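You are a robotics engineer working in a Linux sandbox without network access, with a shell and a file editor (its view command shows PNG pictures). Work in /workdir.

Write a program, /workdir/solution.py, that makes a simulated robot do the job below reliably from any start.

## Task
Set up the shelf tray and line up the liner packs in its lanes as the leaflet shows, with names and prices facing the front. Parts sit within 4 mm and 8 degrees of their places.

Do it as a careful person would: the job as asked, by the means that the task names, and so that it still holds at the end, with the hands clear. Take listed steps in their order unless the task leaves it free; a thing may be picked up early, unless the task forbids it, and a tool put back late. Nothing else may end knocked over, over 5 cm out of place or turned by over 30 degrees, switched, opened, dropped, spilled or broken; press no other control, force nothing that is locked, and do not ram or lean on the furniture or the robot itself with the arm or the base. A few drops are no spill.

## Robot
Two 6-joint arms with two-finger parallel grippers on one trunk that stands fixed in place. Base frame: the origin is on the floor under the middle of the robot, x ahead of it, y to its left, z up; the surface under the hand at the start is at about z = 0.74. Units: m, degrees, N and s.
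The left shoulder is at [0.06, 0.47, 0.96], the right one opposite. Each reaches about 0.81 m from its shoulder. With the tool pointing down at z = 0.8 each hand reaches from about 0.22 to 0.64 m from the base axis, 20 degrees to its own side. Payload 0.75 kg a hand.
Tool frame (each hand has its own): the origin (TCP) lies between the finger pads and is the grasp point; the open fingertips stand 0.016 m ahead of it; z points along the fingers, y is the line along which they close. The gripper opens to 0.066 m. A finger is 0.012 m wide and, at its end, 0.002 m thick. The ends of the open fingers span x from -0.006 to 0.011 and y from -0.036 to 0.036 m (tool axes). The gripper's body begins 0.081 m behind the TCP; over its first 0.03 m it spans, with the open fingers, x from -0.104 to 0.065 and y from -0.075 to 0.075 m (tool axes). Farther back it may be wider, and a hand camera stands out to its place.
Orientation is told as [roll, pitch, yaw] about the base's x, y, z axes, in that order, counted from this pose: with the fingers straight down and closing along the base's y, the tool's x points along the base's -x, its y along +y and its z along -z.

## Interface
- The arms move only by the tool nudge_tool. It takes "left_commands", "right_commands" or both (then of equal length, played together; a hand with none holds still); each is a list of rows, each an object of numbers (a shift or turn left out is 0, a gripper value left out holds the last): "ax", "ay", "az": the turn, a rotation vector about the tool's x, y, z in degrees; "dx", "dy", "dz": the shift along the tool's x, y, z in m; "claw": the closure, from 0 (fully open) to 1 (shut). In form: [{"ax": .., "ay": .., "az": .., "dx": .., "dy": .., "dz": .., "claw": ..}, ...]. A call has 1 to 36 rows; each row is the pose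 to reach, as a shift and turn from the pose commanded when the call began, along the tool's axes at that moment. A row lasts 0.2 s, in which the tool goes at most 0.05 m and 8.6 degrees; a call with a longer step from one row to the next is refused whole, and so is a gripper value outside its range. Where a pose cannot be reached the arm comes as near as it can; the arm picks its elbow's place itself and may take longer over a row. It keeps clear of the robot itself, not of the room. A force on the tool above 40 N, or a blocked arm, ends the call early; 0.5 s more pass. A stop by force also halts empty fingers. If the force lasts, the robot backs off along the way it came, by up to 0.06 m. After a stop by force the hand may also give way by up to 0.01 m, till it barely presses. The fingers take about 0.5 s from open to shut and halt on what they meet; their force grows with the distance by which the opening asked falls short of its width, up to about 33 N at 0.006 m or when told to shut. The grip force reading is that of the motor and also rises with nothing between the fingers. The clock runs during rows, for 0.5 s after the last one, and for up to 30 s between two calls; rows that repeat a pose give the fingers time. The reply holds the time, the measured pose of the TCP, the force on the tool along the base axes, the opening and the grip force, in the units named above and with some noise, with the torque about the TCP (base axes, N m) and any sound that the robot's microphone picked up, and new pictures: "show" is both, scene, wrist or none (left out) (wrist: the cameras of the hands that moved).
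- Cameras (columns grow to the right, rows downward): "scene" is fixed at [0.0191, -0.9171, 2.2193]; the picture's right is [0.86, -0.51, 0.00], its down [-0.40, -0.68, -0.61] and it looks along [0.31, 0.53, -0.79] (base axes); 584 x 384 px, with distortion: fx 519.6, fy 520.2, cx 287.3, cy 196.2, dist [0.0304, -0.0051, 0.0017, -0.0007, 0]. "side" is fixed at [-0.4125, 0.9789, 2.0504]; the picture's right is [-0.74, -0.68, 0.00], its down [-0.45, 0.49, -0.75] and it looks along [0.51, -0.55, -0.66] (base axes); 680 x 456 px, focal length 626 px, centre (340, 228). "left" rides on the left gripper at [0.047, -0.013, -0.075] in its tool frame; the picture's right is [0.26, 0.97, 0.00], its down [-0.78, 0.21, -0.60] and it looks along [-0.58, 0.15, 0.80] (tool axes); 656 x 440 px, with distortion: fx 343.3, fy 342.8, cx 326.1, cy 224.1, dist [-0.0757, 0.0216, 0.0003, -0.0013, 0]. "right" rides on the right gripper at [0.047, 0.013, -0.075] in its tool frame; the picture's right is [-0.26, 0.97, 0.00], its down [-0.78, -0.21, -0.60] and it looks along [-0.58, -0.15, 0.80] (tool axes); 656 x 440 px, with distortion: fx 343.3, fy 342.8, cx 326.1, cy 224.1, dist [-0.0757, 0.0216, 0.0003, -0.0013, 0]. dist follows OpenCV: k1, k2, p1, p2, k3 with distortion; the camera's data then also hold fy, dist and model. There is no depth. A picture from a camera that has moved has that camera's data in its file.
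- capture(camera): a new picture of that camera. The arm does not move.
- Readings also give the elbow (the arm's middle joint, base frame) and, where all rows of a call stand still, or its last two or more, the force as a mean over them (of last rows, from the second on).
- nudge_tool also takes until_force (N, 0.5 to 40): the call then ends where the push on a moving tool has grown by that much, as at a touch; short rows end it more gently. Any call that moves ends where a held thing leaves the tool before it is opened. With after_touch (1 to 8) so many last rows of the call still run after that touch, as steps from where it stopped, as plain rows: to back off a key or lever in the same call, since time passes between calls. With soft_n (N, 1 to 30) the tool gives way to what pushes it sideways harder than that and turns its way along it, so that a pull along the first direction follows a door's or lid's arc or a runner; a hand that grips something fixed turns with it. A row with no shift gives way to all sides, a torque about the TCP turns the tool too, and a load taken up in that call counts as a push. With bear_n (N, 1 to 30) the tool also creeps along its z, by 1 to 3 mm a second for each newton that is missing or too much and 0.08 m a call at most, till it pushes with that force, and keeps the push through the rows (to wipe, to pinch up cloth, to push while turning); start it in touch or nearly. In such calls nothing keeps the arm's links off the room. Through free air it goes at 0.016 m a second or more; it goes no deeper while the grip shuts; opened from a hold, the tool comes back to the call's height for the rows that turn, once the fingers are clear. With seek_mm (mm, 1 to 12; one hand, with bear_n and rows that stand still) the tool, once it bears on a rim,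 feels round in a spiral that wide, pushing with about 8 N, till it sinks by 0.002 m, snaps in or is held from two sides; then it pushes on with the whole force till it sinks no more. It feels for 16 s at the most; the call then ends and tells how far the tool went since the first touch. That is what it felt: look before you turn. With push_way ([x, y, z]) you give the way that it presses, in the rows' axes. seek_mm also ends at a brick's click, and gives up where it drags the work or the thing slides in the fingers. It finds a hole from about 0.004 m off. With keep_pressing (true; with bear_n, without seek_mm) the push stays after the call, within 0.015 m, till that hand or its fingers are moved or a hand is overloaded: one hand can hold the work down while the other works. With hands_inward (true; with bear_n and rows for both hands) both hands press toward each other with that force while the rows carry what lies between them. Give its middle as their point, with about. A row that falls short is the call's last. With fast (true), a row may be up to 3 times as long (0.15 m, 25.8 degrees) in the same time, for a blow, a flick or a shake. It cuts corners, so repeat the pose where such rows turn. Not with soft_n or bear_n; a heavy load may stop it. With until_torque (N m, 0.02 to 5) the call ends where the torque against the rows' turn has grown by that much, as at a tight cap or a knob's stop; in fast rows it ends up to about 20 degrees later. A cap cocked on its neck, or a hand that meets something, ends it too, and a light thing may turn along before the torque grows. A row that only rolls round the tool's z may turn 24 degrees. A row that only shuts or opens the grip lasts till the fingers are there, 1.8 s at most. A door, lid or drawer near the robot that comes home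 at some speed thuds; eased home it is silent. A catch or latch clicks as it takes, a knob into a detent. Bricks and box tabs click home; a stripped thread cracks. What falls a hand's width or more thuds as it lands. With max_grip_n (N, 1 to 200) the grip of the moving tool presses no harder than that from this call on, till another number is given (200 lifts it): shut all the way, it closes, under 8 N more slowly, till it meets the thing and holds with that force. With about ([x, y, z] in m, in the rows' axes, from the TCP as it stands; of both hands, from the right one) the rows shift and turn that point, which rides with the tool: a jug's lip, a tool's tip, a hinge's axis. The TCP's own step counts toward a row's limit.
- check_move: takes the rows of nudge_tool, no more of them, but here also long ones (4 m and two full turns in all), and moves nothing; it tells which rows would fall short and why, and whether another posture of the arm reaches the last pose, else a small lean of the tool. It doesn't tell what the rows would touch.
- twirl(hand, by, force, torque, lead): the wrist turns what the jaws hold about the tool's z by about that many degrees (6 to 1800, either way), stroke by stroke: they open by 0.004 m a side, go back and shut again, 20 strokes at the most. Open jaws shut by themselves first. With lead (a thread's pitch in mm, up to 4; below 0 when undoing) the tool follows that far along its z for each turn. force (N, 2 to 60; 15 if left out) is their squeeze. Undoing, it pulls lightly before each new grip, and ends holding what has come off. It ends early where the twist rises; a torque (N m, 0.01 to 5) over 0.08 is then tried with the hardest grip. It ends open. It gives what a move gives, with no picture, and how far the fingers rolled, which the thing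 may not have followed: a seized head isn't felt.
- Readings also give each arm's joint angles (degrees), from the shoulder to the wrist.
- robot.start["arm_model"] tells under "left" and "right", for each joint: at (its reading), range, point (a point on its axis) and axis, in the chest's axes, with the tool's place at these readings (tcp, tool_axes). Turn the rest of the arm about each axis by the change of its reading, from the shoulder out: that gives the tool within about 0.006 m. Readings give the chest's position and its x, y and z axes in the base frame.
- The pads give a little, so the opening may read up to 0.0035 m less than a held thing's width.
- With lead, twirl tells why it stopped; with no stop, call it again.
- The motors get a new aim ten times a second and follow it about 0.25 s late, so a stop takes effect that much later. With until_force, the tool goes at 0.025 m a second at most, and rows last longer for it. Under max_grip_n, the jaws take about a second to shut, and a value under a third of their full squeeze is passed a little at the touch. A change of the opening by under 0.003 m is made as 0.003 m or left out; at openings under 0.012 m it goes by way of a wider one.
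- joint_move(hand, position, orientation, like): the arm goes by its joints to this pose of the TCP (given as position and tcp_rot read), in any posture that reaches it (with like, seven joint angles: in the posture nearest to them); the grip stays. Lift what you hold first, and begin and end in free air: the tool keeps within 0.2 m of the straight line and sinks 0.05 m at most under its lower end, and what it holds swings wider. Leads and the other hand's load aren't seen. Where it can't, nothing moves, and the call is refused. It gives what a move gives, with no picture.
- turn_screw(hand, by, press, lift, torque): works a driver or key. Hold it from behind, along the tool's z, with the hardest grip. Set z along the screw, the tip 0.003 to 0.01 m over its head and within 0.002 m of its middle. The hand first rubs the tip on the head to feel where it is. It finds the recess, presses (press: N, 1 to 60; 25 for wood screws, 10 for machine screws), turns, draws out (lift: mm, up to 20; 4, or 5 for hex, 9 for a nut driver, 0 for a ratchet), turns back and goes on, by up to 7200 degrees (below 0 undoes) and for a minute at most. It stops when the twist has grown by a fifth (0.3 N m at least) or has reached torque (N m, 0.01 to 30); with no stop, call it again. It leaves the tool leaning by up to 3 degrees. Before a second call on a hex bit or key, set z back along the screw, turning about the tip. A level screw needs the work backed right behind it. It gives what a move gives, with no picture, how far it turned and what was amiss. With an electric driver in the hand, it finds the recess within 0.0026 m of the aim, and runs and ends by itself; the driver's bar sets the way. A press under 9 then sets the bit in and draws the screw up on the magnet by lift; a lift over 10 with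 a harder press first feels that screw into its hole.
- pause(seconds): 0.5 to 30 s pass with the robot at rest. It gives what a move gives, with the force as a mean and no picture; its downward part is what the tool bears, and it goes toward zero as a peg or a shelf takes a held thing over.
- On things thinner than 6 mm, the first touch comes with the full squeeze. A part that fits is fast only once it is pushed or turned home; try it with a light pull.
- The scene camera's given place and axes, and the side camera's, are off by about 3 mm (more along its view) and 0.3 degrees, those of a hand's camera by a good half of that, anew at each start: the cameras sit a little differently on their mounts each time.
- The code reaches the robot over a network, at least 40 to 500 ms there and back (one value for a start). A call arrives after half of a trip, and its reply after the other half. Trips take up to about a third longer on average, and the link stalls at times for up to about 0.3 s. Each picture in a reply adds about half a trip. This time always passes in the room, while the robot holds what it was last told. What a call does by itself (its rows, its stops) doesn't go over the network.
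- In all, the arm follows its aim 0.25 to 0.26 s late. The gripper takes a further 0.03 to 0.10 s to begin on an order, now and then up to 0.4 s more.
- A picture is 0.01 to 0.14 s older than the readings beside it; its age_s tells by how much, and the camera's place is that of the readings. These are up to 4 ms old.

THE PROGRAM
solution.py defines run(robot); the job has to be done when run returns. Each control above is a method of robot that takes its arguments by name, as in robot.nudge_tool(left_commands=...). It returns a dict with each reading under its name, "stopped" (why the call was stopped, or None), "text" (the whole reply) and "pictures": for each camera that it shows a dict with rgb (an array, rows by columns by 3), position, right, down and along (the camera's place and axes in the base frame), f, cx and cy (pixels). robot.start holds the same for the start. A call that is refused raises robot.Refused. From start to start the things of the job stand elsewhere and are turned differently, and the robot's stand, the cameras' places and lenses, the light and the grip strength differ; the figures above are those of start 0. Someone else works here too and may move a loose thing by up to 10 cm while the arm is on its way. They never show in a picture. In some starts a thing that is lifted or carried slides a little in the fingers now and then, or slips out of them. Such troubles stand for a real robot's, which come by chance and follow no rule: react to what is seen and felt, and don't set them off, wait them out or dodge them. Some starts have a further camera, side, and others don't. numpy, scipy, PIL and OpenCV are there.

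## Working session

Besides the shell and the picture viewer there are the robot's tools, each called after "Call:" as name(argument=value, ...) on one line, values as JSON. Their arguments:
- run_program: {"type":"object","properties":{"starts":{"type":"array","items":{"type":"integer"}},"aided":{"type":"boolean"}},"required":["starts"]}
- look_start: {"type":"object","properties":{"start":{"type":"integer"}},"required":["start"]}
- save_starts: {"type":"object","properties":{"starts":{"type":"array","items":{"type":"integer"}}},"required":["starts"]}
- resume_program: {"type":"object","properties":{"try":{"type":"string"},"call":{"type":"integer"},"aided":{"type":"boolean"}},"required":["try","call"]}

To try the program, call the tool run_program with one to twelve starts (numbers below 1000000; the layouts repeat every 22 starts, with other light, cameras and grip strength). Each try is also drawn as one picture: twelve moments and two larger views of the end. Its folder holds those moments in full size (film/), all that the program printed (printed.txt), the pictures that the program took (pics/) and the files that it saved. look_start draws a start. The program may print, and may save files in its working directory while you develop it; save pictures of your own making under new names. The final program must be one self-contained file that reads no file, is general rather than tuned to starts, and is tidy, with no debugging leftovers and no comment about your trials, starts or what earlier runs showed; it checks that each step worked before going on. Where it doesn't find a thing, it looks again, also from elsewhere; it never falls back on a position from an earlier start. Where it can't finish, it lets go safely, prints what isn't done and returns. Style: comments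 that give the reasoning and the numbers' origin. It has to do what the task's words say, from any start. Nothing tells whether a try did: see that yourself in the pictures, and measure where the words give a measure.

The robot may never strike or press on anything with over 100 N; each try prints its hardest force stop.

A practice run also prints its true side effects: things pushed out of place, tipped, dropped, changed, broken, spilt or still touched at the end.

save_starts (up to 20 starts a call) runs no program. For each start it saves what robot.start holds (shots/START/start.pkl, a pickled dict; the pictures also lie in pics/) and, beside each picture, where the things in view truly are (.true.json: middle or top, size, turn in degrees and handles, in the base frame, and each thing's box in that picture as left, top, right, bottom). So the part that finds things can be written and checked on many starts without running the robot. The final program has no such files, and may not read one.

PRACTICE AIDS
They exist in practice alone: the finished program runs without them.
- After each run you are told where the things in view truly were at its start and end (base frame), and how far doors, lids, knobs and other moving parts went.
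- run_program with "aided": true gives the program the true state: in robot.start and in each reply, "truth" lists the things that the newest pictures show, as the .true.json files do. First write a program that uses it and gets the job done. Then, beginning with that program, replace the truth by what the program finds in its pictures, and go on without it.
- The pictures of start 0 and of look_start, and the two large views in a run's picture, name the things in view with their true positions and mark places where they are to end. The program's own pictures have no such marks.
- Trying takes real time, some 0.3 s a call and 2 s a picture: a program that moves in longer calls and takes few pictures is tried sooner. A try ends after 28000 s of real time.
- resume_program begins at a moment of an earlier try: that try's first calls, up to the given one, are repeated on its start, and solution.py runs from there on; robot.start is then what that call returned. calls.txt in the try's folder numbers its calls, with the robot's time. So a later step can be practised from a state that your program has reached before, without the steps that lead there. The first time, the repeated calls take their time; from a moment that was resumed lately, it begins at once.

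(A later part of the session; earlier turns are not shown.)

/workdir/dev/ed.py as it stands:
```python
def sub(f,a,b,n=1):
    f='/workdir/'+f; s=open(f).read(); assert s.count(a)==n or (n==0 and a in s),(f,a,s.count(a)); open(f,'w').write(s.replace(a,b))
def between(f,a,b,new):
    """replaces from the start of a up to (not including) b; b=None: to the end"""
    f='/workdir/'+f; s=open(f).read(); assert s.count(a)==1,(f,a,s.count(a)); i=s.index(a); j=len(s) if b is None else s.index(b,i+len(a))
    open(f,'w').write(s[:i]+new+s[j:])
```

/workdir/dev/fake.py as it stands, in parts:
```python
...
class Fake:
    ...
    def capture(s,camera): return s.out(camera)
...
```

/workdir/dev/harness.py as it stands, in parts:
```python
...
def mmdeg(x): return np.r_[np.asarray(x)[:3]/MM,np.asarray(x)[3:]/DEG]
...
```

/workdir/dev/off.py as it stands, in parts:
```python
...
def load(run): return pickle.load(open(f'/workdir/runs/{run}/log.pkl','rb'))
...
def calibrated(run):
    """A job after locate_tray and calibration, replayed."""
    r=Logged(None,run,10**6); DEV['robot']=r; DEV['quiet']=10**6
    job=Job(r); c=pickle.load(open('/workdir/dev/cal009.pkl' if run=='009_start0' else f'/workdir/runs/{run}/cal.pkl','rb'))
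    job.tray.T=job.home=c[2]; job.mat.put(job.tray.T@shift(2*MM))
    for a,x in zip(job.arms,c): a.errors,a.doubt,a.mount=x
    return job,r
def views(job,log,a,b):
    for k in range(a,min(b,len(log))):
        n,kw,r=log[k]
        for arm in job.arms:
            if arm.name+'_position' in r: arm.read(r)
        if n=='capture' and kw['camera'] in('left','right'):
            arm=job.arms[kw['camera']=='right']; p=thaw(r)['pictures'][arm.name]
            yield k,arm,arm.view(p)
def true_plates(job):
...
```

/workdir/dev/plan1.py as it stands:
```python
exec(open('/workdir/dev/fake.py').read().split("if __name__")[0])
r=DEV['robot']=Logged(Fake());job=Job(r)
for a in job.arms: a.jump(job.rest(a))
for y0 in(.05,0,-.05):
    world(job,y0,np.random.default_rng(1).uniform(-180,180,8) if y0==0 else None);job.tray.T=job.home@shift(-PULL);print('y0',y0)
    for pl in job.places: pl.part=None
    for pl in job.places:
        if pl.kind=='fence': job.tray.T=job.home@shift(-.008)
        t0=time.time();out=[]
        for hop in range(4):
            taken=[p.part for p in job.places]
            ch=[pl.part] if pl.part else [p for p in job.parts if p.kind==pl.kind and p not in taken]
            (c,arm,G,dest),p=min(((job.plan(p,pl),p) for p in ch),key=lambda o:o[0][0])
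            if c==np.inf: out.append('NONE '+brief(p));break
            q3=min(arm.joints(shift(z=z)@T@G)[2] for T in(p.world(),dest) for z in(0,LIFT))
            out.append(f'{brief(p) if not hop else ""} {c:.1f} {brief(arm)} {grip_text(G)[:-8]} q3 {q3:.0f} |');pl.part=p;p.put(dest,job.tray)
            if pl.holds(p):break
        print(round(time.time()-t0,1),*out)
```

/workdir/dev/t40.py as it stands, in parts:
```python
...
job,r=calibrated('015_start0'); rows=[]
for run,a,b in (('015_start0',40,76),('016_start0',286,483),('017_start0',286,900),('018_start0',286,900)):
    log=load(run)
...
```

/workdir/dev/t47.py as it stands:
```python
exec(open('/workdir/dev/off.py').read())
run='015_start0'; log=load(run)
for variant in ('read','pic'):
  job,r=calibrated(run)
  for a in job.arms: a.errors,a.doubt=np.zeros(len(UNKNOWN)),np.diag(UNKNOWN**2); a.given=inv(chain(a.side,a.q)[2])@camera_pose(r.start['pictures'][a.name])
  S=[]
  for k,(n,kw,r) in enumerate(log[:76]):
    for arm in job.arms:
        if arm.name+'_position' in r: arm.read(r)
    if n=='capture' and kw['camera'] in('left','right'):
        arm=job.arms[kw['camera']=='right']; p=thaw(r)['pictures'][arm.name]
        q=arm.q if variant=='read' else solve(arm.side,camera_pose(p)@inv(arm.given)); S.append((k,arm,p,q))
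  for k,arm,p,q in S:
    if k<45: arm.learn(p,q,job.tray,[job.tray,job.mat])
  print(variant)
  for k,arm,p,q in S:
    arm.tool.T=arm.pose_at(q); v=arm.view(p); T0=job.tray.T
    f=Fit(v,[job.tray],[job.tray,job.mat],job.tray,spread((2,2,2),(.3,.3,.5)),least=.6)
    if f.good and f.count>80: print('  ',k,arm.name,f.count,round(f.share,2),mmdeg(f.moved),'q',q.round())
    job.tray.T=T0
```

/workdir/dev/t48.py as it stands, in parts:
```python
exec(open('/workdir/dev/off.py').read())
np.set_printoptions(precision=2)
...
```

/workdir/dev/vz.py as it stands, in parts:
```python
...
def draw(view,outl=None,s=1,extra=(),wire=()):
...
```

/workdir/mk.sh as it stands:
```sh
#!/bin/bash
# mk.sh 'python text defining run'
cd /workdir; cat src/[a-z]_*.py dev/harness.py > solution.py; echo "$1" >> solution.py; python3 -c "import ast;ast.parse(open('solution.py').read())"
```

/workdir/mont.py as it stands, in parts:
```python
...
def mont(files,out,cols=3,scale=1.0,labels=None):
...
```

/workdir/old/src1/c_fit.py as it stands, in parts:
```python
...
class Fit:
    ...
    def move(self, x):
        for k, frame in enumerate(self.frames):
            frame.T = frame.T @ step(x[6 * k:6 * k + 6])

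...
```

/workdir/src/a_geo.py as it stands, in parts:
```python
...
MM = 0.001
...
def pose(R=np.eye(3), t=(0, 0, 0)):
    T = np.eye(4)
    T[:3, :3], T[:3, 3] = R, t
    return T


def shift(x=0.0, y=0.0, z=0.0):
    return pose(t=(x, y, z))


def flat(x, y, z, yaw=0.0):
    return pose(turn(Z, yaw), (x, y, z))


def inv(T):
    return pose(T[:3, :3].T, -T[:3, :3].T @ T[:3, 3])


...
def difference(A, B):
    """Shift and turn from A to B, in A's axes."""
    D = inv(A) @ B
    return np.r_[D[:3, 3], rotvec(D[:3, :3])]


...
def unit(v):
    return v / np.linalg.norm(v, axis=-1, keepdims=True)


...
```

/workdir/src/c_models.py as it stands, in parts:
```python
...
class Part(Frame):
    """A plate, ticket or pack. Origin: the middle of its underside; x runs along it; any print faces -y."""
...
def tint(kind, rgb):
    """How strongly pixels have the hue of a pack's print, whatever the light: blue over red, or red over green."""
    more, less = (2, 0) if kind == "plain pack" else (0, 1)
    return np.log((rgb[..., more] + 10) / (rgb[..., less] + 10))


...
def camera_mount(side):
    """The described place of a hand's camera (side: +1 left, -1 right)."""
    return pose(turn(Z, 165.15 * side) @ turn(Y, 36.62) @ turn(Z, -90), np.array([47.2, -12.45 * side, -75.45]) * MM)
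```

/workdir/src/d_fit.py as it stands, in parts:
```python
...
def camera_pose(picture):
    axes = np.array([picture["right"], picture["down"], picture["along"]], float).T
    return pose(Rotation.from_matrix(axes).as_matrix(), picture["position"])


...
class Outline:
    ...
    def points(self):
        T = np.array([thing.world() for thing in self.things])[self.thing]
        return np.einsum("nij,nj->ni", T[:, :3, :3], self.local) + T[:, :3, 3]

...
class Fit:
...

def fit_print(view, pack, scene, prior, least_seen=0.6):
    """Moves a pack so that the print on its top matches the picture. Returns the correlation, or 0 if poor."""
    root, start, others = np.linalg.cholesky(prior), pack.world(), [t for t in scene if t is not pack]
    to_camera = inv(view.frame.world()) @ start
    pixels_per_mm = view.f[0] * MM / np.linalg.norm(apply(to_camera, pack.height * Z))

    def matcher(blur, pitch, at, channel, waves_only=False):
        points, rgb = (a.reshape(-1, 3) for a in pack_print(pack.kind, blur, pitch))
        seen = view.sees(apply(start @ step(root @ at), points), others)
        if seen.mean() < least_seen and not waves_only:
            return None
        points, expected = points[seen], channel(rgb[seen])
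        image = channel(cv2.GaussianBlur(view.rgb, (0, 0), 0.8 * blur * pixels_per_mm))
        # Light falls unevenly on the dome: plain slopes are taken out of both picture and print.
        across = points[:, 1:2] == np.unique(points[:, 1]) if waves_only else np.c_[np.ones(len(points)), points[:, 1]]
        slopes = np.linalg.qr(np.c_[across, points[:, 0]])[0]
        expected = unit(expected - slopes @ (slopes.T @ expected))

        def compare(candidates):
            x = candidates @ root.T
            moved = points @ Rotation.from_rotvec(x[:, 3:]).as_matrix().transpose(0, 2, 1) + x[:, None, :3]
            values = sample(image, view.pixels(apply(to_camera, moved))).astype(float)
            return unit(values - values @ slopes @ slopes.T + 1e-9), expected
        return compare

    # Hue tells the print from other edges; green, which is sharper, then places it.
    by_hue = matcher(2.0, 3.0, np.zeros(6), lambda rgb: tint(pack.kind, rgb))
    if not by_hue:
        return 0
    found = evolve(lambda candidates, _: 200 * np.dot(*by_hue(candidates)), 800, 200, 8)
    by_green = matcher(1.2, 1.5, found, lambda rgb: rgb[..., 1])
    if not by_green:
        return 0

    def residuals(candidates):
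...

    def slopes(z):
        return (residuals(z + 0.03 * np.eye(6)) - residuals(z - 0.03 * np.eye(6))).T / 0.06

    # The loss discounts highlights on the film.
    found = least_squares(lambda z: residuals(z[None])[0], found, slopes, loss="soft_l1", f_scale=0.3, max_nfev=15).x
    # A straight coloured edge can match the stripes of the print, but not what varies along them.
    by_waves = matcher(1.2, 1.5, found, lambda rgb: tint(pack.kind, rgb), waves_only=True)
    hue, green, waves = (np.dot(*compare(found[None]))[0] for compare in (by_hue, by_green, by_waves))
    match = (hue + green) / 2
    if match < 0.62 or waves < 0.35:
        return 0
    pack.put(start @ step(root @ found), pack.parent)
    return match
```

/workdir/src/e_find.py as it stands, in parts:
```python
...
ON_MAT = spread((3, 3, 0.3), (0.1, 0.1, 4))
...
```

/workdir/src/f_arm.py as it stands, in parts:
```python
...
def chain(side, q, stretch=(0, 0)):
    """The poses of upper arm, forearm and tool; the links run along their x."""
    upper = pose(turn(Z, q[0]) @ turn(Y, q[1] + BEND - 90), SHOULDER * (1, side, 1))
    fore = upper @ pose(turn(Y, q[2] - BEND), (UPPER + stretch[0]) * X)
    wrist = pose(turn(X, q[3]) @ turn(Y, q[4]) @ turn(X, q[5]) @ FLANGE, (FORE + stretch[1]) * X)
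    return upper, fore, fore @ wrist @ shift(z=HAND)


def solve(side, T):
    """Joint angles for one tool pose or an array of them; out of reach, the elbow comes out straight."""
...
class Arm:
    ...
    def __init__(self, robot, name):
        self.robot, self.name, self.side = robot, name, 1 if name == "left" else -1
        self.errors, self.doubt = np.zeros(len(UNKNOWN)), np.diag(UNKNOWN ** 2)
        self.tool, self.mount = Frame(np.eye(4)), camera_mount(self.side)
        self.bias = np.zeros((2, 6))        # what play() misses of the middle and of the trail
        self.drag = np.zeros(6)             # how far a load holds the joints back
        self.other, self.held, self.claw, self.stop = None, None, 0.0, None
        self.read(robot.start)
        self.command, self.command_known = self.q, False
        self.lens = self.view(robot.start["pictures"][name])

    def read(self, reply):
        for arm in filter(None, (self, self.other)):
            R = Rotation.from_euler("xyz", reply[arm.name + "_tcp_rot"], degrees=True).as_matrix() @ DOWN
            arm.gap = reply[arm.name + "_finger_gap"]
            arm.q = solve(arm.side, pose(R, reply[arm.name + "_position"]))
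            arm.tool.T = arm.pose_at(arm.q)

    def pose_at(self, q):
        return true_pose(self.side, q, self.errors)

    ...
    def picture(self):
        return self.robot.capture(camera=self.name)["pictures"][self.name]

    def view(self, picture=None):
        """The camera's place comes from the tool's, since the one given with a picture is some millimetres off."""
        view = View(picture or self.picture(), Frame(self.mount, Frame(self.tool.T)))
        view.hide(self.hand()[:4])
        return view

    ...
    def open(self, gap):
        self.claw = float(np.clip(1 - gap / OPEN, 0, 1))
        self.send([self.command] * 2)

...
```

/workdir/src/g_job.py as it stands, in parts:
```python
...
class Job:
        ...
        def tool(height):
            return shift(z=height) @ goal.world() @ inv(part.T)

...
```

```bash
cd /workdir && cat > /tmp/e.py <<'E'
exec(open('/workdir/dev/ed.py').read())
f='src/f_arm.py'
sub(f,'''        self.lens = self.view(robot.start["pictures"][name])
''','''        self.lens = self.view(robot.start["pictures"][name])
        # The place given with a picture is that of the readings, but for a fixed shift in the base frame.
        self.camera_shift = camera_pose(robot.start["pictures"][name])[:3, 3] - (chain(self.side, self.q)[2] @ self.mount)[:3, 3]
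''')
sub(f,'''            arm.q = solve(arm.side, pose(R, reply[arm.name + "_position"]))
            arm.tool.T = arm.pose_at(arm.q)
''','''            arm.read_pose(pose(R, reply[arm.name + "_position"]))

    def read_pose(self, T):
        self.q = solve(self.side, T)
        self.tool.T = self.pose_at(self.q)
''')
sub(f,'''        return self.robot.capture(camera=self.name)["pictures"][self.name]
''','''        """A new picture. Its camera data update the pose, since the wrist creeps a little after a move."""
        picture = self.robot.capture(camera=self.name)["pictures"][self.name]
        self.read_pose(shift(*-self.camera_shift) @ camera_pose(picture) @ inv(camera_mount(self.side)))
        return picture
''')
sub(f,'''        """The camera's place comes from the tool's, since the one given with a picture is some millimetres off."""
''','')
sub('dev/off.py','''            yield k,arm''','''            arm.read_pose(shift(*-arm.camera_shift)@camera_pose(p)@inv(camera_mount(arm.side)))
            yield k,arm''')
sub('dev/t47.py',"solve(arm.side,camera_pose(p)@inv(arm.given))","solve(arm.side,shift(*-arm.camera_shift)@camera_pose(p)@inv(camera_mount(arm.side)))")
sub('dev/t47.py',"('read','pic')","('pic',)")
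E
python3 /tmp/e.py; ./mk.sh ''; echo "for a in job.arms: print(a.errors[:6],a.errors[6:9]/MM,a.errors[9:15],a.errors[15:]/MM)" >> dev/t47.py; python3 dev/t47.py | cut -c1-200; python3 dev/plan1.py | cut -c1-230
```

```text
pic
   5 left 456 0.96 [-0.2 -0.  -0.2  0.   0.   0.1] q [-59.  28.  78.  20.  65. -52.]
   8 left 323 0.95 [ 0.  -0.1 -0.2 -0.1 -0.1 -0. ] q [-46.  36.  54.  19.  67. 144.]
   10 left 399 0.91 [ 0.3  0.1  0.4  0.1 -0.1  0. ] q [-54.  12. 110.  69.  36.  63.]
   13 left 267 0.87 [ 0.2 -0.3 -0.2 -0.  -0.1  0. ] q [ -12.   28.   93.  -68.   44. -133.]
   17 left 399 0.95 [-0.1  0.   0.2 -0.1  0.  -0. ] q [-56.  35.  78.  53.  50. 109.]
   20 left 252 0.95 [ 0. -0. -0.  0.  0.  0.] q [-14.  42.  59. -52.  88. -25.]
   22 left 326 0.87 [-0.1  0.1 -0.   0.2  0.1  0. ] q [-46.  12. 104.  -2.  36. -34.]
   24 left 315 0.89 [-0.  0.  0. -0.  0.  0.] q [-23.  45.  60. -48.  70. -60.]
   27 right 347 0.87 [-0.3 -0.1 -0.1 -0.  -0.1 -0. ] q [ 69.  36.  75. -66.  58. -79.]
   29 right 357 0.92 [ 0.  -0.4 -0.1  0.   0.1  0. ] q [  52.   34.   63.  -25.   49. -128.]
   31 right 390 0.95 [ 0.2 -0.1  0.4 -0.1  0.1  0. ] q [  55.   42.   65.  -39.   39. -124.]
   34 right 325 0.94 [-0.1 -0.1 -0.2  0.1  0.   0.1] q [19. 48. 63. 67. 78. 11.]
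   37 right 312 0.88 [ 0.  -0.  -0.4 -0.1 -0.   0.1] q [  72.   47.   56.  -64.   68. -102.]
   39 right 222 0.95 [-0.2 -0.  -0.3 -0.  -0.  -0. ] q [  37.   41.   51.    7.   58. -133.]
   41 right 197 0.91 [-0.2 -0.2 -0.   0.   0.  -0. ] q [ 65.  27.  94. -67.  49. -24.]
   43 right 240 0.96 [-0.2 -0.3  0.1  0.2 -0.2 -0.2] q [  41.   49.   49.    5.   52. -129.]
   45 left 82 0.89 [-0.3 -1.1  0.2 -0.  -0.  -0. ] q [-32.  29.  77.  34.  73.  91.]
   47 right 114 0.96 [-0.4 -0.4  0.2  0.1 -0.1  0.1] q [  35.   24.   85.  -24.   48. -142.]
   53 left 96 0.72 [ 0.2 -0.8  1.3  0.   0.1 -0.1] q [-26.   3. 115.  30.  39. 150.]
   55 right 103 0.94 [ 0.2 -0.4  0.7 -0.   0.1  0. ] q [  38.   13.  101.  -27.   50. -137.]
   57 left 90 0.98 [-0.5 -0.6  0.7 -0.   0.  -0. ] q [-28.  27.  82.  23.  44. 154.]
   60 left 162 0.7 [-0.3 -0.5  0.3  0.1  0.1  0. ] q [  2.  29.  73. -25.  92.  25.]
   63 right 182 0.92 [-0.2 -0.8 -0.7 -0.   0.2  0. ] q [  7.  31.  69.  32.  90. -14.]
   66 left 116 0.79 [-0.  -0.6  1.  -0.1 -0.   0. ] q [  18.   25.   92.  -58.   58. -104.]
   69 right 133 0.96 [-0.4  0.2 -0.7  0.  -0.1  0. ] q [ -6.  21.  97.  66.  49. 110.]
   72 left 133 0.77 [ 0.4 -0.9 -0.2  0.1  0.  -0. ] q [ -6.  -6. 118. -15.  63.   9.]
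   75 right 140 0.85 [-0.4 -0.  -1.3 -0.1  0.   0.1] q [ 20.  -1. 112.  18.  62.   8.]
[ 0.8 -0.4  0.4 -2.3 -0.5  2. ] [-10.9   8.1   1.3] [-0.  -0.1  0.   0.   0.   0. ] [ 0.5  1.6  0.4 -0.3 -0.7]
[ 0.8 -0.5  0.2 -2.4 -2.  -3. ] [-15.3   7.4   0.1] [-0.3 -0.   0.   0.1  0.1 -0. ] [0.  0.8 0.2 0.  0. ]
y0 0.05
0.0 back plate[588,-264,748,0] 8.2 R tip [-76.8   0.   46. ] tilt 48 lean 0  q3 41 |
0.2 divider[588,-210,748,0] 7.9 R tip [-36.8   0.   22. ] tilt 0 lean 0 q3 51 |  0.7 L tip [-36.8   0.   22. ] tilt 24 lean -0 q3 49 |
0.0 divider[588,-110,748,0] 1.0 R tip [-36.8   0.   22. ] tilt 30 lean -0 q3 48 |
0.0 divider[588,-160,748,0] 0.3 R tip [ 0.  0. 22.] tilt 18 lean -0 q3 55 |
0.1 plain pack[448,320,748,-90] 0.3 L tip [ 0.  0. 49.] tilt 18 lean -0 q3 50 |
0.1 plain pack[553,425,748,-90] 0.0 L tip [ 0.  0. 49.] tilt 0 lean 0 q3 51 |
0.1 plain pack[553,215,748,-90] 0.0 L tip [ 0.  0. 49.] tilt 0 lean 0 q3 51 |
0.0 plain pack[658,320,748,-90] 5.2 L tip [ 0.   0.  42.4] tilt 0 lean 15 q3 47 |
0.1 rose pack[448,215,748,-90] 3.5 L tip [ 0.  0. 49.] tilt 42 lean 0  q3 49 |
0.1 rose pack[448,425,748,-90] 0.5 L tip [ 0.  0. 49.] tilt 24 lean -0 q3 54 |
0.1 rose pack[553,320,748,-90] 0.1 L tip [ 0.  0. 49.] tilt 12 lean -0 q3 57 |
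0.0 rose pack[658,215,748,-90] 6.8 L tip [ 0.   0.  42.4] tilt 24 lean -14 q3 47 |
0.0 fence[588,-320,748,0] 1.7 R tip [-57.6   0.   28. ] tilt 6 lean 0  q3 42 |
0.0 plain ticket[418,-260,748,-90] 2.8 R tip [ 0.  0. 26.] tilt -30 lean 0  q3 44 |
0.0 rose ticket[418,-150,748,-90] 0.1 R tip [ 0.  0. 26.] tilt -12 lean 0 q3 56 |
y0 0
0.0 back plate[588,-314,748,0] 5.3 R tip [-76.8   0.   46. ] tilt 42 lean -0 q3 52 |
0.1 divider[588,-160,748,0] 3.3 R tip [-98.   0.  22.] tilt 36 lean -0 q3 43 |
0.0 divider[588,-210,748,0] 0.4 R tip [ 0.  0. 22.] tilt 18 lean -0 q3 51 |
0.0 divider[588,-260,748,0] 0.2 R tip [-36.8   0.   22. ] tilt 0 lean 0 q3 62 |
0.1 plain pack[448,270,748,162] 0.9 L tip [ 0.  0. 49.] tilt 30 lean -0 q3 49 |
0.1 plain pack[553,375,748,-28] 0.9 L tip [ 0.  0. 49.] tilt 12 lean 0  q3 48 |
0.0 plain pack[553,165,748,162] 1.0 L tip [ 0.  0. 49.] tilt -6 lean 0  q3 44 |
0.0 plain pack[658,270,748,-33] 1.4 L tip [ 0.  0. 49.] tilt 30 lean -0 q3 67 |
0.3 rose pack[448,165,748,4] 8.0 L tip [ 0.  0. 49.] tilt 12 lean -0 q3 51 |  0.8 R tip [ 0.  0. 49.] tilt -30 lean 0 q3 49 |
0.2 rose pack[448,375,748,-128] 1.1 L tip [ 0.  0. 49.] tilt 36 lean -0 q3 52 |
0.1 rose pack[553,270,748,-68] 0.5 L tip [ 0.  0. 49.] tilt 24 lean -0 q3 56 |
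0.1 rose pack[658,165,748,118] 8.5 L tip [ 0.  0. 49.] tilt -36 lean 0 q3 46 |  0.2 L tip [ 0.  0. 49.] tilt 12 lean -0 q3 54 |
0.0 fence[588,-370,748,0] 0.5 R tip [-28.8   0.   28. ] tilt 6 lean 0  q3 52 |
0.0 plain ticket[418,-310,748,-90] 0.3 R tip [ 0.  0. 26.] tilt -18 lean 0 q3 49 |
0.0 rose ticket[418,-200,748,-90] 0.0 R tip [ 0.  0. 26.] tilt 0 lean 0 q3 54 |
y0 -0.05
0.0 back plate[588,-364,748,0] 3.1 R tip [-76.8   0.   46. ] tilt 24 lean -0 q3 46 |
0.1 divider[588,-210,748,0] 0.7 R tip [-36.8   0.   22. ] tilt 24 lean -0 q3 49 |
0.0 divider[588,-310,748,0] 0.1 R tip [ 0.  0. 22.] tilt 0 lean 0 q3 49 |
0.0 divider[588,-260,748,0] 0.2 R tip [-36.8   0.   22. ] tilt 0 lean 0 q3 62 |
0.1 plain pack[553,325,748,-90] 2.4 L tip [ 0.  0. 49.] tilt 36 lean -0 q3 39 |
0.1 plain pack[448,220,748,-90] 0.5 L tip [ 0.  0. 49.] tilt 24 lean -0 q3 49 |
0.0 plain pack[553,115,748,-90] 0.5 L tip [ 0.  0. 49.] tilt 24 lean -0 q3 50 |
0.0 plain pack[658,220,748,-90] 6.7 L tip [ 0.   0.  42.4] tilt 24 lean -14 q3 48 |
0.3 rose pack[448,115,748,-90] 7.9 L tip [ 0.  0. 49.] tilt 24 lean -0 q3 49 |  0.3 R tip [ 0.  0. 49.] tilt -18 lean 0 q3 50 |
0.3 rose pack[448,325,748,-90] 7.6 L tip [ 0.  0. 49.] tilt 24 lean -0 q3 49 |  0.0 R tip [ 0.  0. 49.] tilt 0 lean 0 q3 51 |
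0.2 rose pack[553,220,748,-90] 1.1 L tip [ 0.  0. 49.] tilt 36 lean -0 q3 54 |
0.1 rose pack[658,115,748,-90] 11.0 L tip [ 0.   0.  38.2] tilt 24 lean 23  q3 41 |
0.0 fence[588,-420,748,0] 0.2 R tip [-28.8   0.   28. ] tilt 0 lean 0 q3 62 |
0.0 plain ticket[418,-360,748,-90] 0.1 R tip [ 0.  0. 26.] tilt -6 lean 0 q3 51 |
0.0 rose ticket[418,-250,748,-90] 0.0 R tip [ 0.  0. 26.] tilt 0 lean 0 q3 72 |
```

```bash
cd /workdir && ls runs/018_start0/film; python3 -c "
import cv2;print(cv2.imread('runs/018_start0/film.png').shape)"
```

```text
00_802s.png
01_850s.png
02_896s.png
03_945s.png
04_994s.png
05_1047s.png
06_1103s.png
07_1166s.png
08_1230s.png
09_1296s.png
10_1369s.png
11_1390s.png
(1000, 1280, 3)
```

View /workdir/runs/018_start0/film.png

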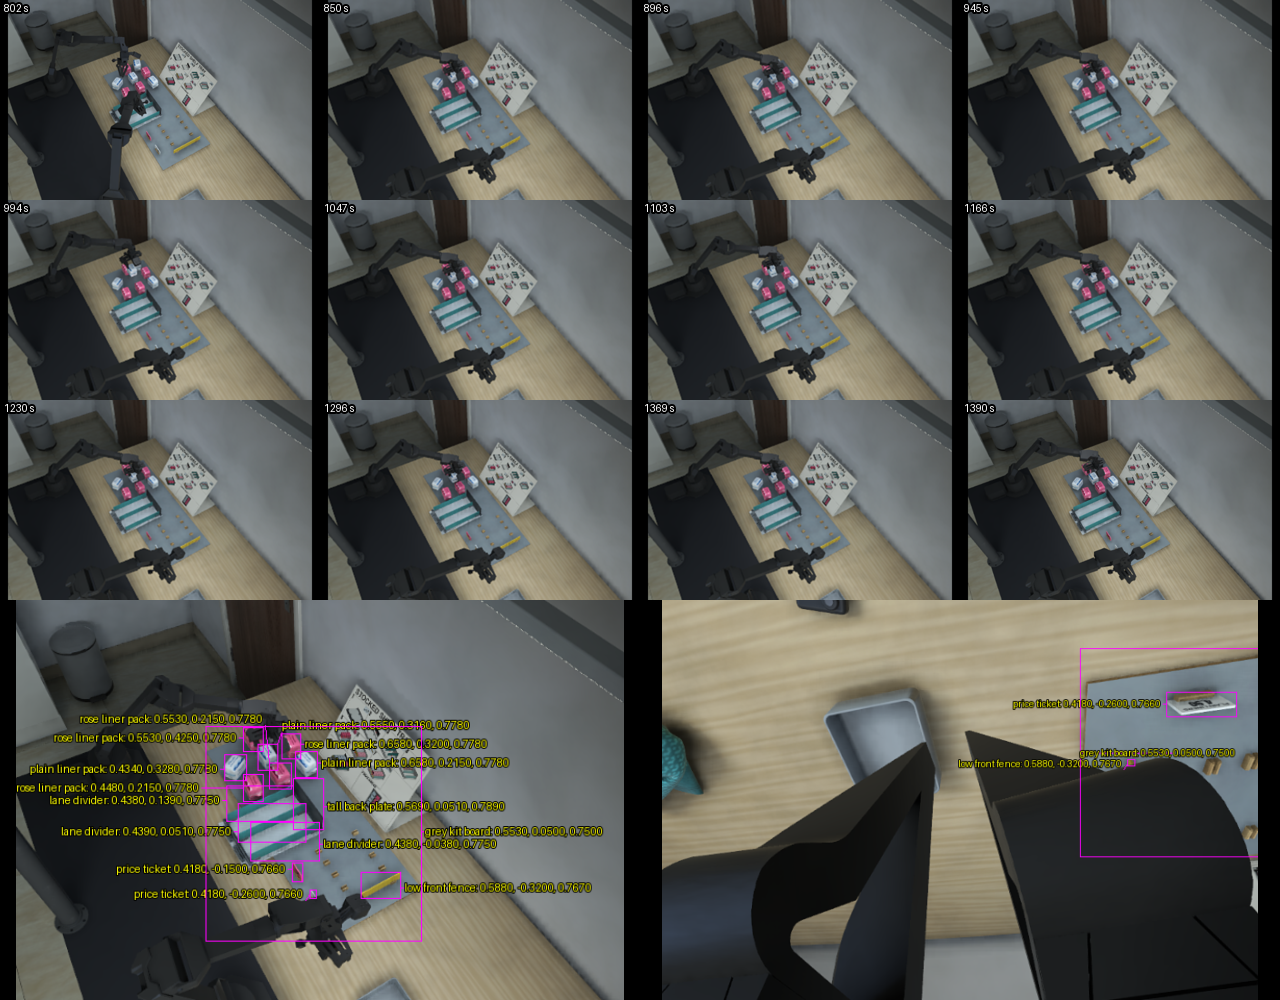

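```bash
cd /workdir && python3 - <<'E'
import pickle
log=pickle.load(open('runs/017_start0/log.pkl','rb'))
print([k for k,l in enumerate(log) if l[0]=='capture' and k>285][:14])
E
cat > dev/t49.py <<'E'
src=open('/workdir/dev/off.py').read(); exec(src)
s=open('/workdir/src/d_fit.py').read(); i=s.index('def fit_print'); exec(s[i:].replace("    match = (hue + green) / 2\n","    match = (hue + green) / 2; print('   hue',round(hue,2),'green',round(green,2),'waves',round(waves,2),end='')\n").replace("        if seen.mean() < least_seen","        print(' seen',round(seen.mean(),2),end='')\n        if seen.mean() < least_seen"))
job,r=calibrated('015_start0'); log=load('017_start0'); ims=[]
for k,arm,view in views(job,log,286,350):
    t=min((t for t in log[k][2]['truth'] if 'pack' in t['name']),key=lambda t:np.hypot(t['centre'][0]-.448,t['centre'][1]-.215))
    c=np.array(t['centre'])-np.array([9,-6,0])*MM
    p=Part('rose pack',flat(*(c-29.5*MM*Z),t['yaw'])); T0=p.T; print(k,end=''); m=fit_print(view,p,[],ON_MAT); print(' ->',round(m,2),mmdeg(difference(T0,p.T)))
    ims.append(draw(view,wire=[p]))
mont(ims[:6],'v/a.png',3)
E
python3 dev/t49.py
```

```text
[290, 295, 297, 305, 310, 315, 317, 325, 330, 334, 336, 344, 349, 352]
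290 seen 1.0 seen 1.0 seen 1.0   hue 0.6 green 0.59 waves 0.49 -> 0 [0. 0. 0. 0. 0. 0.]
295 seen 0.97 seen 0.98 seen 0.98   hue 0.38 green 0.39 waves 0.38 -> 0 [0. 0. 0. 0. 0. 0.]
297 seen 0.97 seen 0.98 seen 0.98   hue 0.39 green 0.4 waves 0.38 -> 0 [0. 0. 0. 0. 0. 0.]
305 seen 0.97 seen 0.98 seen 0.98   hue 0.4 green 0.4 waves 0.38 -> 0 [0. 0. 0. 0. 0. 0.]
310 seen 1.0 seen 1.0 seen 1.0   hue 0.61 green 0.6 waves 0.5 -> 0 [0. 0. 0. 0. 0. 0.]
315 seen 0.97 seen 0.97 seen 0.97   hue 0.39 green 0.39 waves 0.39 -> 0 [0. 0. 0. 0. 0. 0.]
317 seen 0.97 seen 0.98 seen 0.98   hue 0.39 green 0.39 waves 0.39 -> 0 [0. 0. 0. 0. 0. 0.]
325 seen 0.97 seen 0.97 seen 0.98   hue 0.39 green 0.39 waves 0.39 -> 0 [0. 0. 0. 0. 0. 0.]
330 seen 1.0 seen 1.0 seen 1.0   hue 0.6 green 0.59 waves 0.49 -> 0 [0. 0. 0. 0. 0. 0.]
334 seen 0.96 seen 0.97 seen 0.97   hue 0.38 green 0.39 waves 0.37 -> 0 [0. 0. 0. 0. 0. 0.]
336 seen 0.96 seen 0.97 seen 0.97   hue 0.39 green 0.39 waves 0.38 -> 0 [0. 0. 0. 0. 0. 0.]
344 seen 0.97 seen 0.97 seen 0.97   hue 0.4 green 0.4 waves 0.39 -> 0 [0. 0. 0. 0. 0. 0.]
349 seen 1.0 seen 1.0 seen 1.0   hue 0.55 green 0.5 waves 0.43 -> 0 [0. 0. 0. 0. 0. 0.]
```

View /workdir/v/a.png

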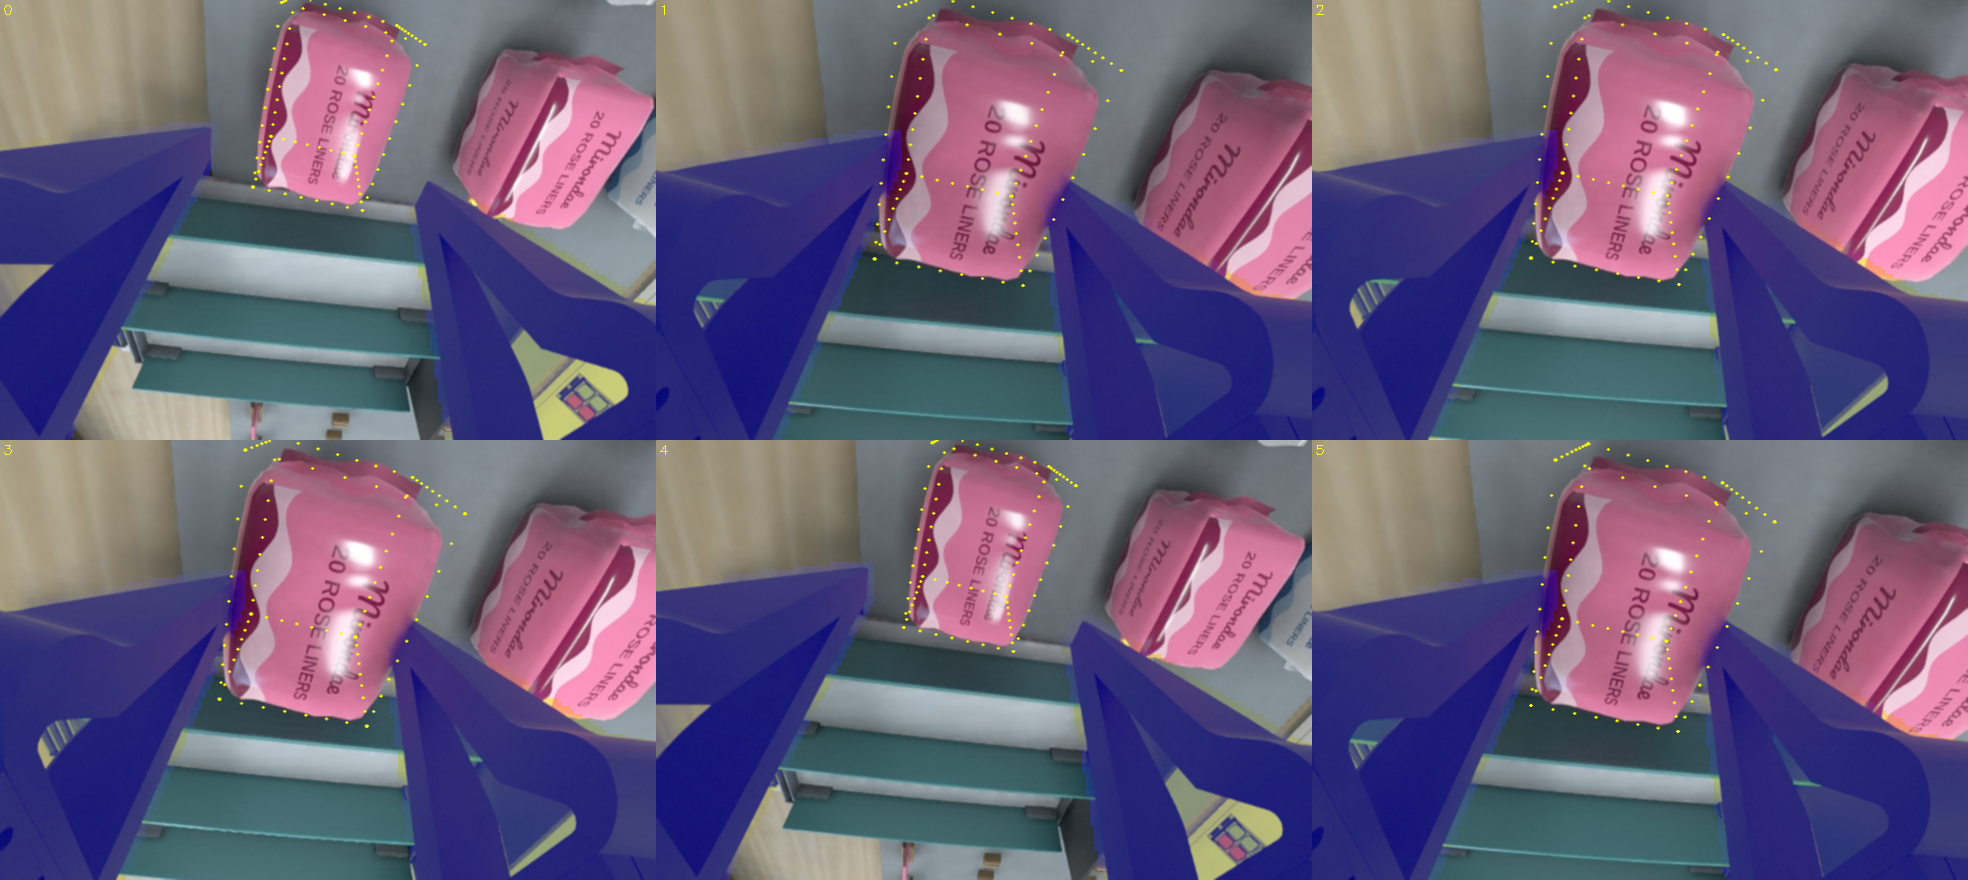

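```bash
cd /workdir && cat > /tmp/e.py <<'E'
exec(open('/workdir/dev/ed.py').read())
f='src/d_fit.py'
sub(f,'''        expected = unit(expected - slopes @ (slopes.T @ expected))
''','''        # Behind the waves nothing is printed lighter than the film, so what is lighter there is a highlight.
        lettered = points[:, 1] > -9 * MM
        film = lettered & (expected >= np.percentile(expected[lettered], 50) if lettered.any() else False)
        expected = unit(expected - slopes @ (slopes.T @ expected))
''')
sub(f,'''            return unit(values - values @ slopes''','''            values[:, lettered] = np.minimum(values[:, lettered], np.median(values[:, film], 1, keepdims=True))
            return unit(values - values @ slopes''')
sub(f,'lambda rgb: tint(pack.kind, rgb)','lambda rgb: -tint(pack.kind, rgb)',2)
sub(f,'''        if seen.mean() < least_seen and not waves_only:
            return None
''','''        if seen.mean() < least_seen * (0.5 if waves_only else 1):
            return None
''')
sub(f,'''        film = lettered & (expected >= np.percentile(expected[lettered], 50) if lettered.any() else False)
''','''        film = lettered & (expected >= np.median(expected[lettered]))
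''')
sub(f,'''    hue, green, waves = (''','''    if not by_waves:
        return 0
    hue, green, waves = (''')
E
python3 /tmp/e.py; python3 dev/t49.py; python3 dev/t40.py; ls dev/*.py | tr '\n' ' '; grep -l find_packs dev/*.py
```

```text
290 seen 1.0 seen 1.0 seen 1.0   hue 0.85 green 0.93 waves 0.74 -> 0.89 [ 4.2 -0.  -0.2 -0.1  0.1 -0.8]
295 seen 0.97 seen 0.98 seen 0.98   hue 0.66 green 0.81 waves 0.57 -> 0.74 [ 5.5  0.3 -0.4 -0.  -0.1 -1. ]
297 seen 0.97 seen 0.98 seen 0.98   hue 0.66 green 0.82 waves 0.57 -> 0.74 [ 5.7  0.3 -0.4  0.   0.2 -1.1]
305 seen 0.97 seen 0.98 seen 0.98   hue 0.67 green 0.82 waves 0.57 -> 0.74 [ 5.2 -0.1 -0.4 -0.   0.1 -0.9]
310 seen 1.0 seen 1.0 seen 1.0   hue 0.85 green 0.92 waves 0.73 -> 0.89 [ 4.5  0.4 -0.3 -0.   0.1 -0.5]
315 seen 0.97 seen 0.98 seen 0.98   hue 0.67 green 0.81 waves 0.57 -> 0.74 [ 5.2  0.  -1.1  0.1  0.2 -0.8]
317 seen 0.97 seen 0.98 seen 0.98   hue 0.66 green 0.82 waves 0.57 -> 0.74 [ 5.   0.2 -0.4 -0.   0.1 -1. ]
325 seen 0.97 seen 0.98 seen 0.98   hue 0.66 green 0.82 waves 0.58 -> 0.74 [ 5.   0.2 -0.3 -0.   0.3 -0.9]
330 seen 1.0 seen 1.0 seen 1.0   hue 0.85 green 0.92 waves 0.72 -> 0.88 [ 4.1  0.7  0.2  0.1  0.2 -0.4]
334 seen 0.96 seen 0.97 seen 0.97   hue 0.64 green 0.8 waves 0.56 -> 0.72 [ 5.   0.2 -0.2  0.   0.2 -1. ]
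336 seen 0.96 seen 0.97 seen 0.97   hue 0.63 green 0.8 waves 0.57 -> 0.72 [ 5.4  0.7  0.1 -0.   0.1 -1. ]
344 seen 0.97 seen 0.97 seen 0.97   hue 0.64 green 0.8 waves 0.57 -> 0.72 [ 5.5 -0.1 -0.3 -0.1 -0.  -1.2]
349 seen 1.0 seen 1.0 seen 1.0   hue 0.85 green 0.91 waves 0.71 -> 0.88 [ 4.4  1.2 -0.7 -0.   0.4 -0. ]
0 0 100 48 d 95.0 along,perp [ 0.86  0.43 -3.39  0.73] sd [1.11 1.13 0.58 0.37] match 0.89 sight [ 0.09 -0.17 -0.97]
0 160 200 23 d 179.0 along,perp [ 0.13 -1.43 -2.19  0.14] sd [2.05 1.64 1.07 0.29] match 0.91 sight [ 0.02 -0.01 -0.99]
0 200 240 14 d 219.0 along,perp [-0.11 -1.29 -2.81  0.26] sd [1.54 0.94 0.68 0.58] match 0.91 sight [-0.28 -0.01 -0.9 ]
0 240 400 4 d 257.0 along,perp [ 1.04 -1.15 -1.35 -0.05] sd [2.71 1.63 1.53 0.38] match 0.9 sight [ 0.32 -0.31 -0.87]
1 0 100 24 d 91.0 along,perp [ 3.2  -0.47 -3.84  2.56] sd [1.17 0.4  0.36 0.32] match 0.71 sight [ 0.05 -0.56 -0.83]
1 100 130 2 d 127.0 along,perp [ 3.06 -0.44 -3.83  1.75] sd [0.33 0.57 0.03 0.09] match 0.87 sight [ 0.05 -0.42 -0.91]
1 130 160 6 d 138.0 along,perp [ 2.41 -0.22 -4.19  1.62] sd [0.91 0.35 0.18 0.16] match 0.88 sight [ 0.05 -0.36 -0.93]
1 200 240 36 d 222.0 along,perp [ 0.01 -2.27 -0.76  0.37] sd [4.24 1.06 1.43 1.02] match 0.9 sight [ 0.08  0.28 -0.82]
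1 240 400 14 d 252.0 along,perp [-2.21 -2.33 -2.55  0.96] sd [3.47 1.03 1.52 1.28] match 0.83 sight [-0.11  0.08 -0.83]
dev/arm0.py dev/ba.py dev/base.py dev/ed.py dev/ef.py dev/fake.py dev/geo.py dev/grab.py dev/harness.py dev/kin.py dev/off.py dev/pics.py dev/plan1.py dev/t1.py dev/t10.py dev/t11.py dev/t12.py dev/t13.py dev/t14.py dev/t15.py dev/t16.py dev/t17.py dev/t18.py dev/t19.py dev/t2.py dev/t20.py dev/t21.py dev/t22.py dev/t23.py dev/t24.py dev/t25.py dev/t26.py dev/t27.py dev/t28.py dev/t29.py dev/t3.py dev/t30.py dev/t31.py dev/t32.py dev/t33.py dev/t34.py dev/t35.py dev/t36.py dev/t37.py dev/t38.py dev/t4.py dev/t40.py dev/t41.py dev/t42.py dev/t43.py dev/t44.py dev/t45.py dev/t46.py dev/t47.py dev/t48.py dev/t49.py dev/t5.py dev/t6.py dev/t7.py dev/t8.py dev/t9.py dev/traym.py dev/vz.py dev/t23.py
```

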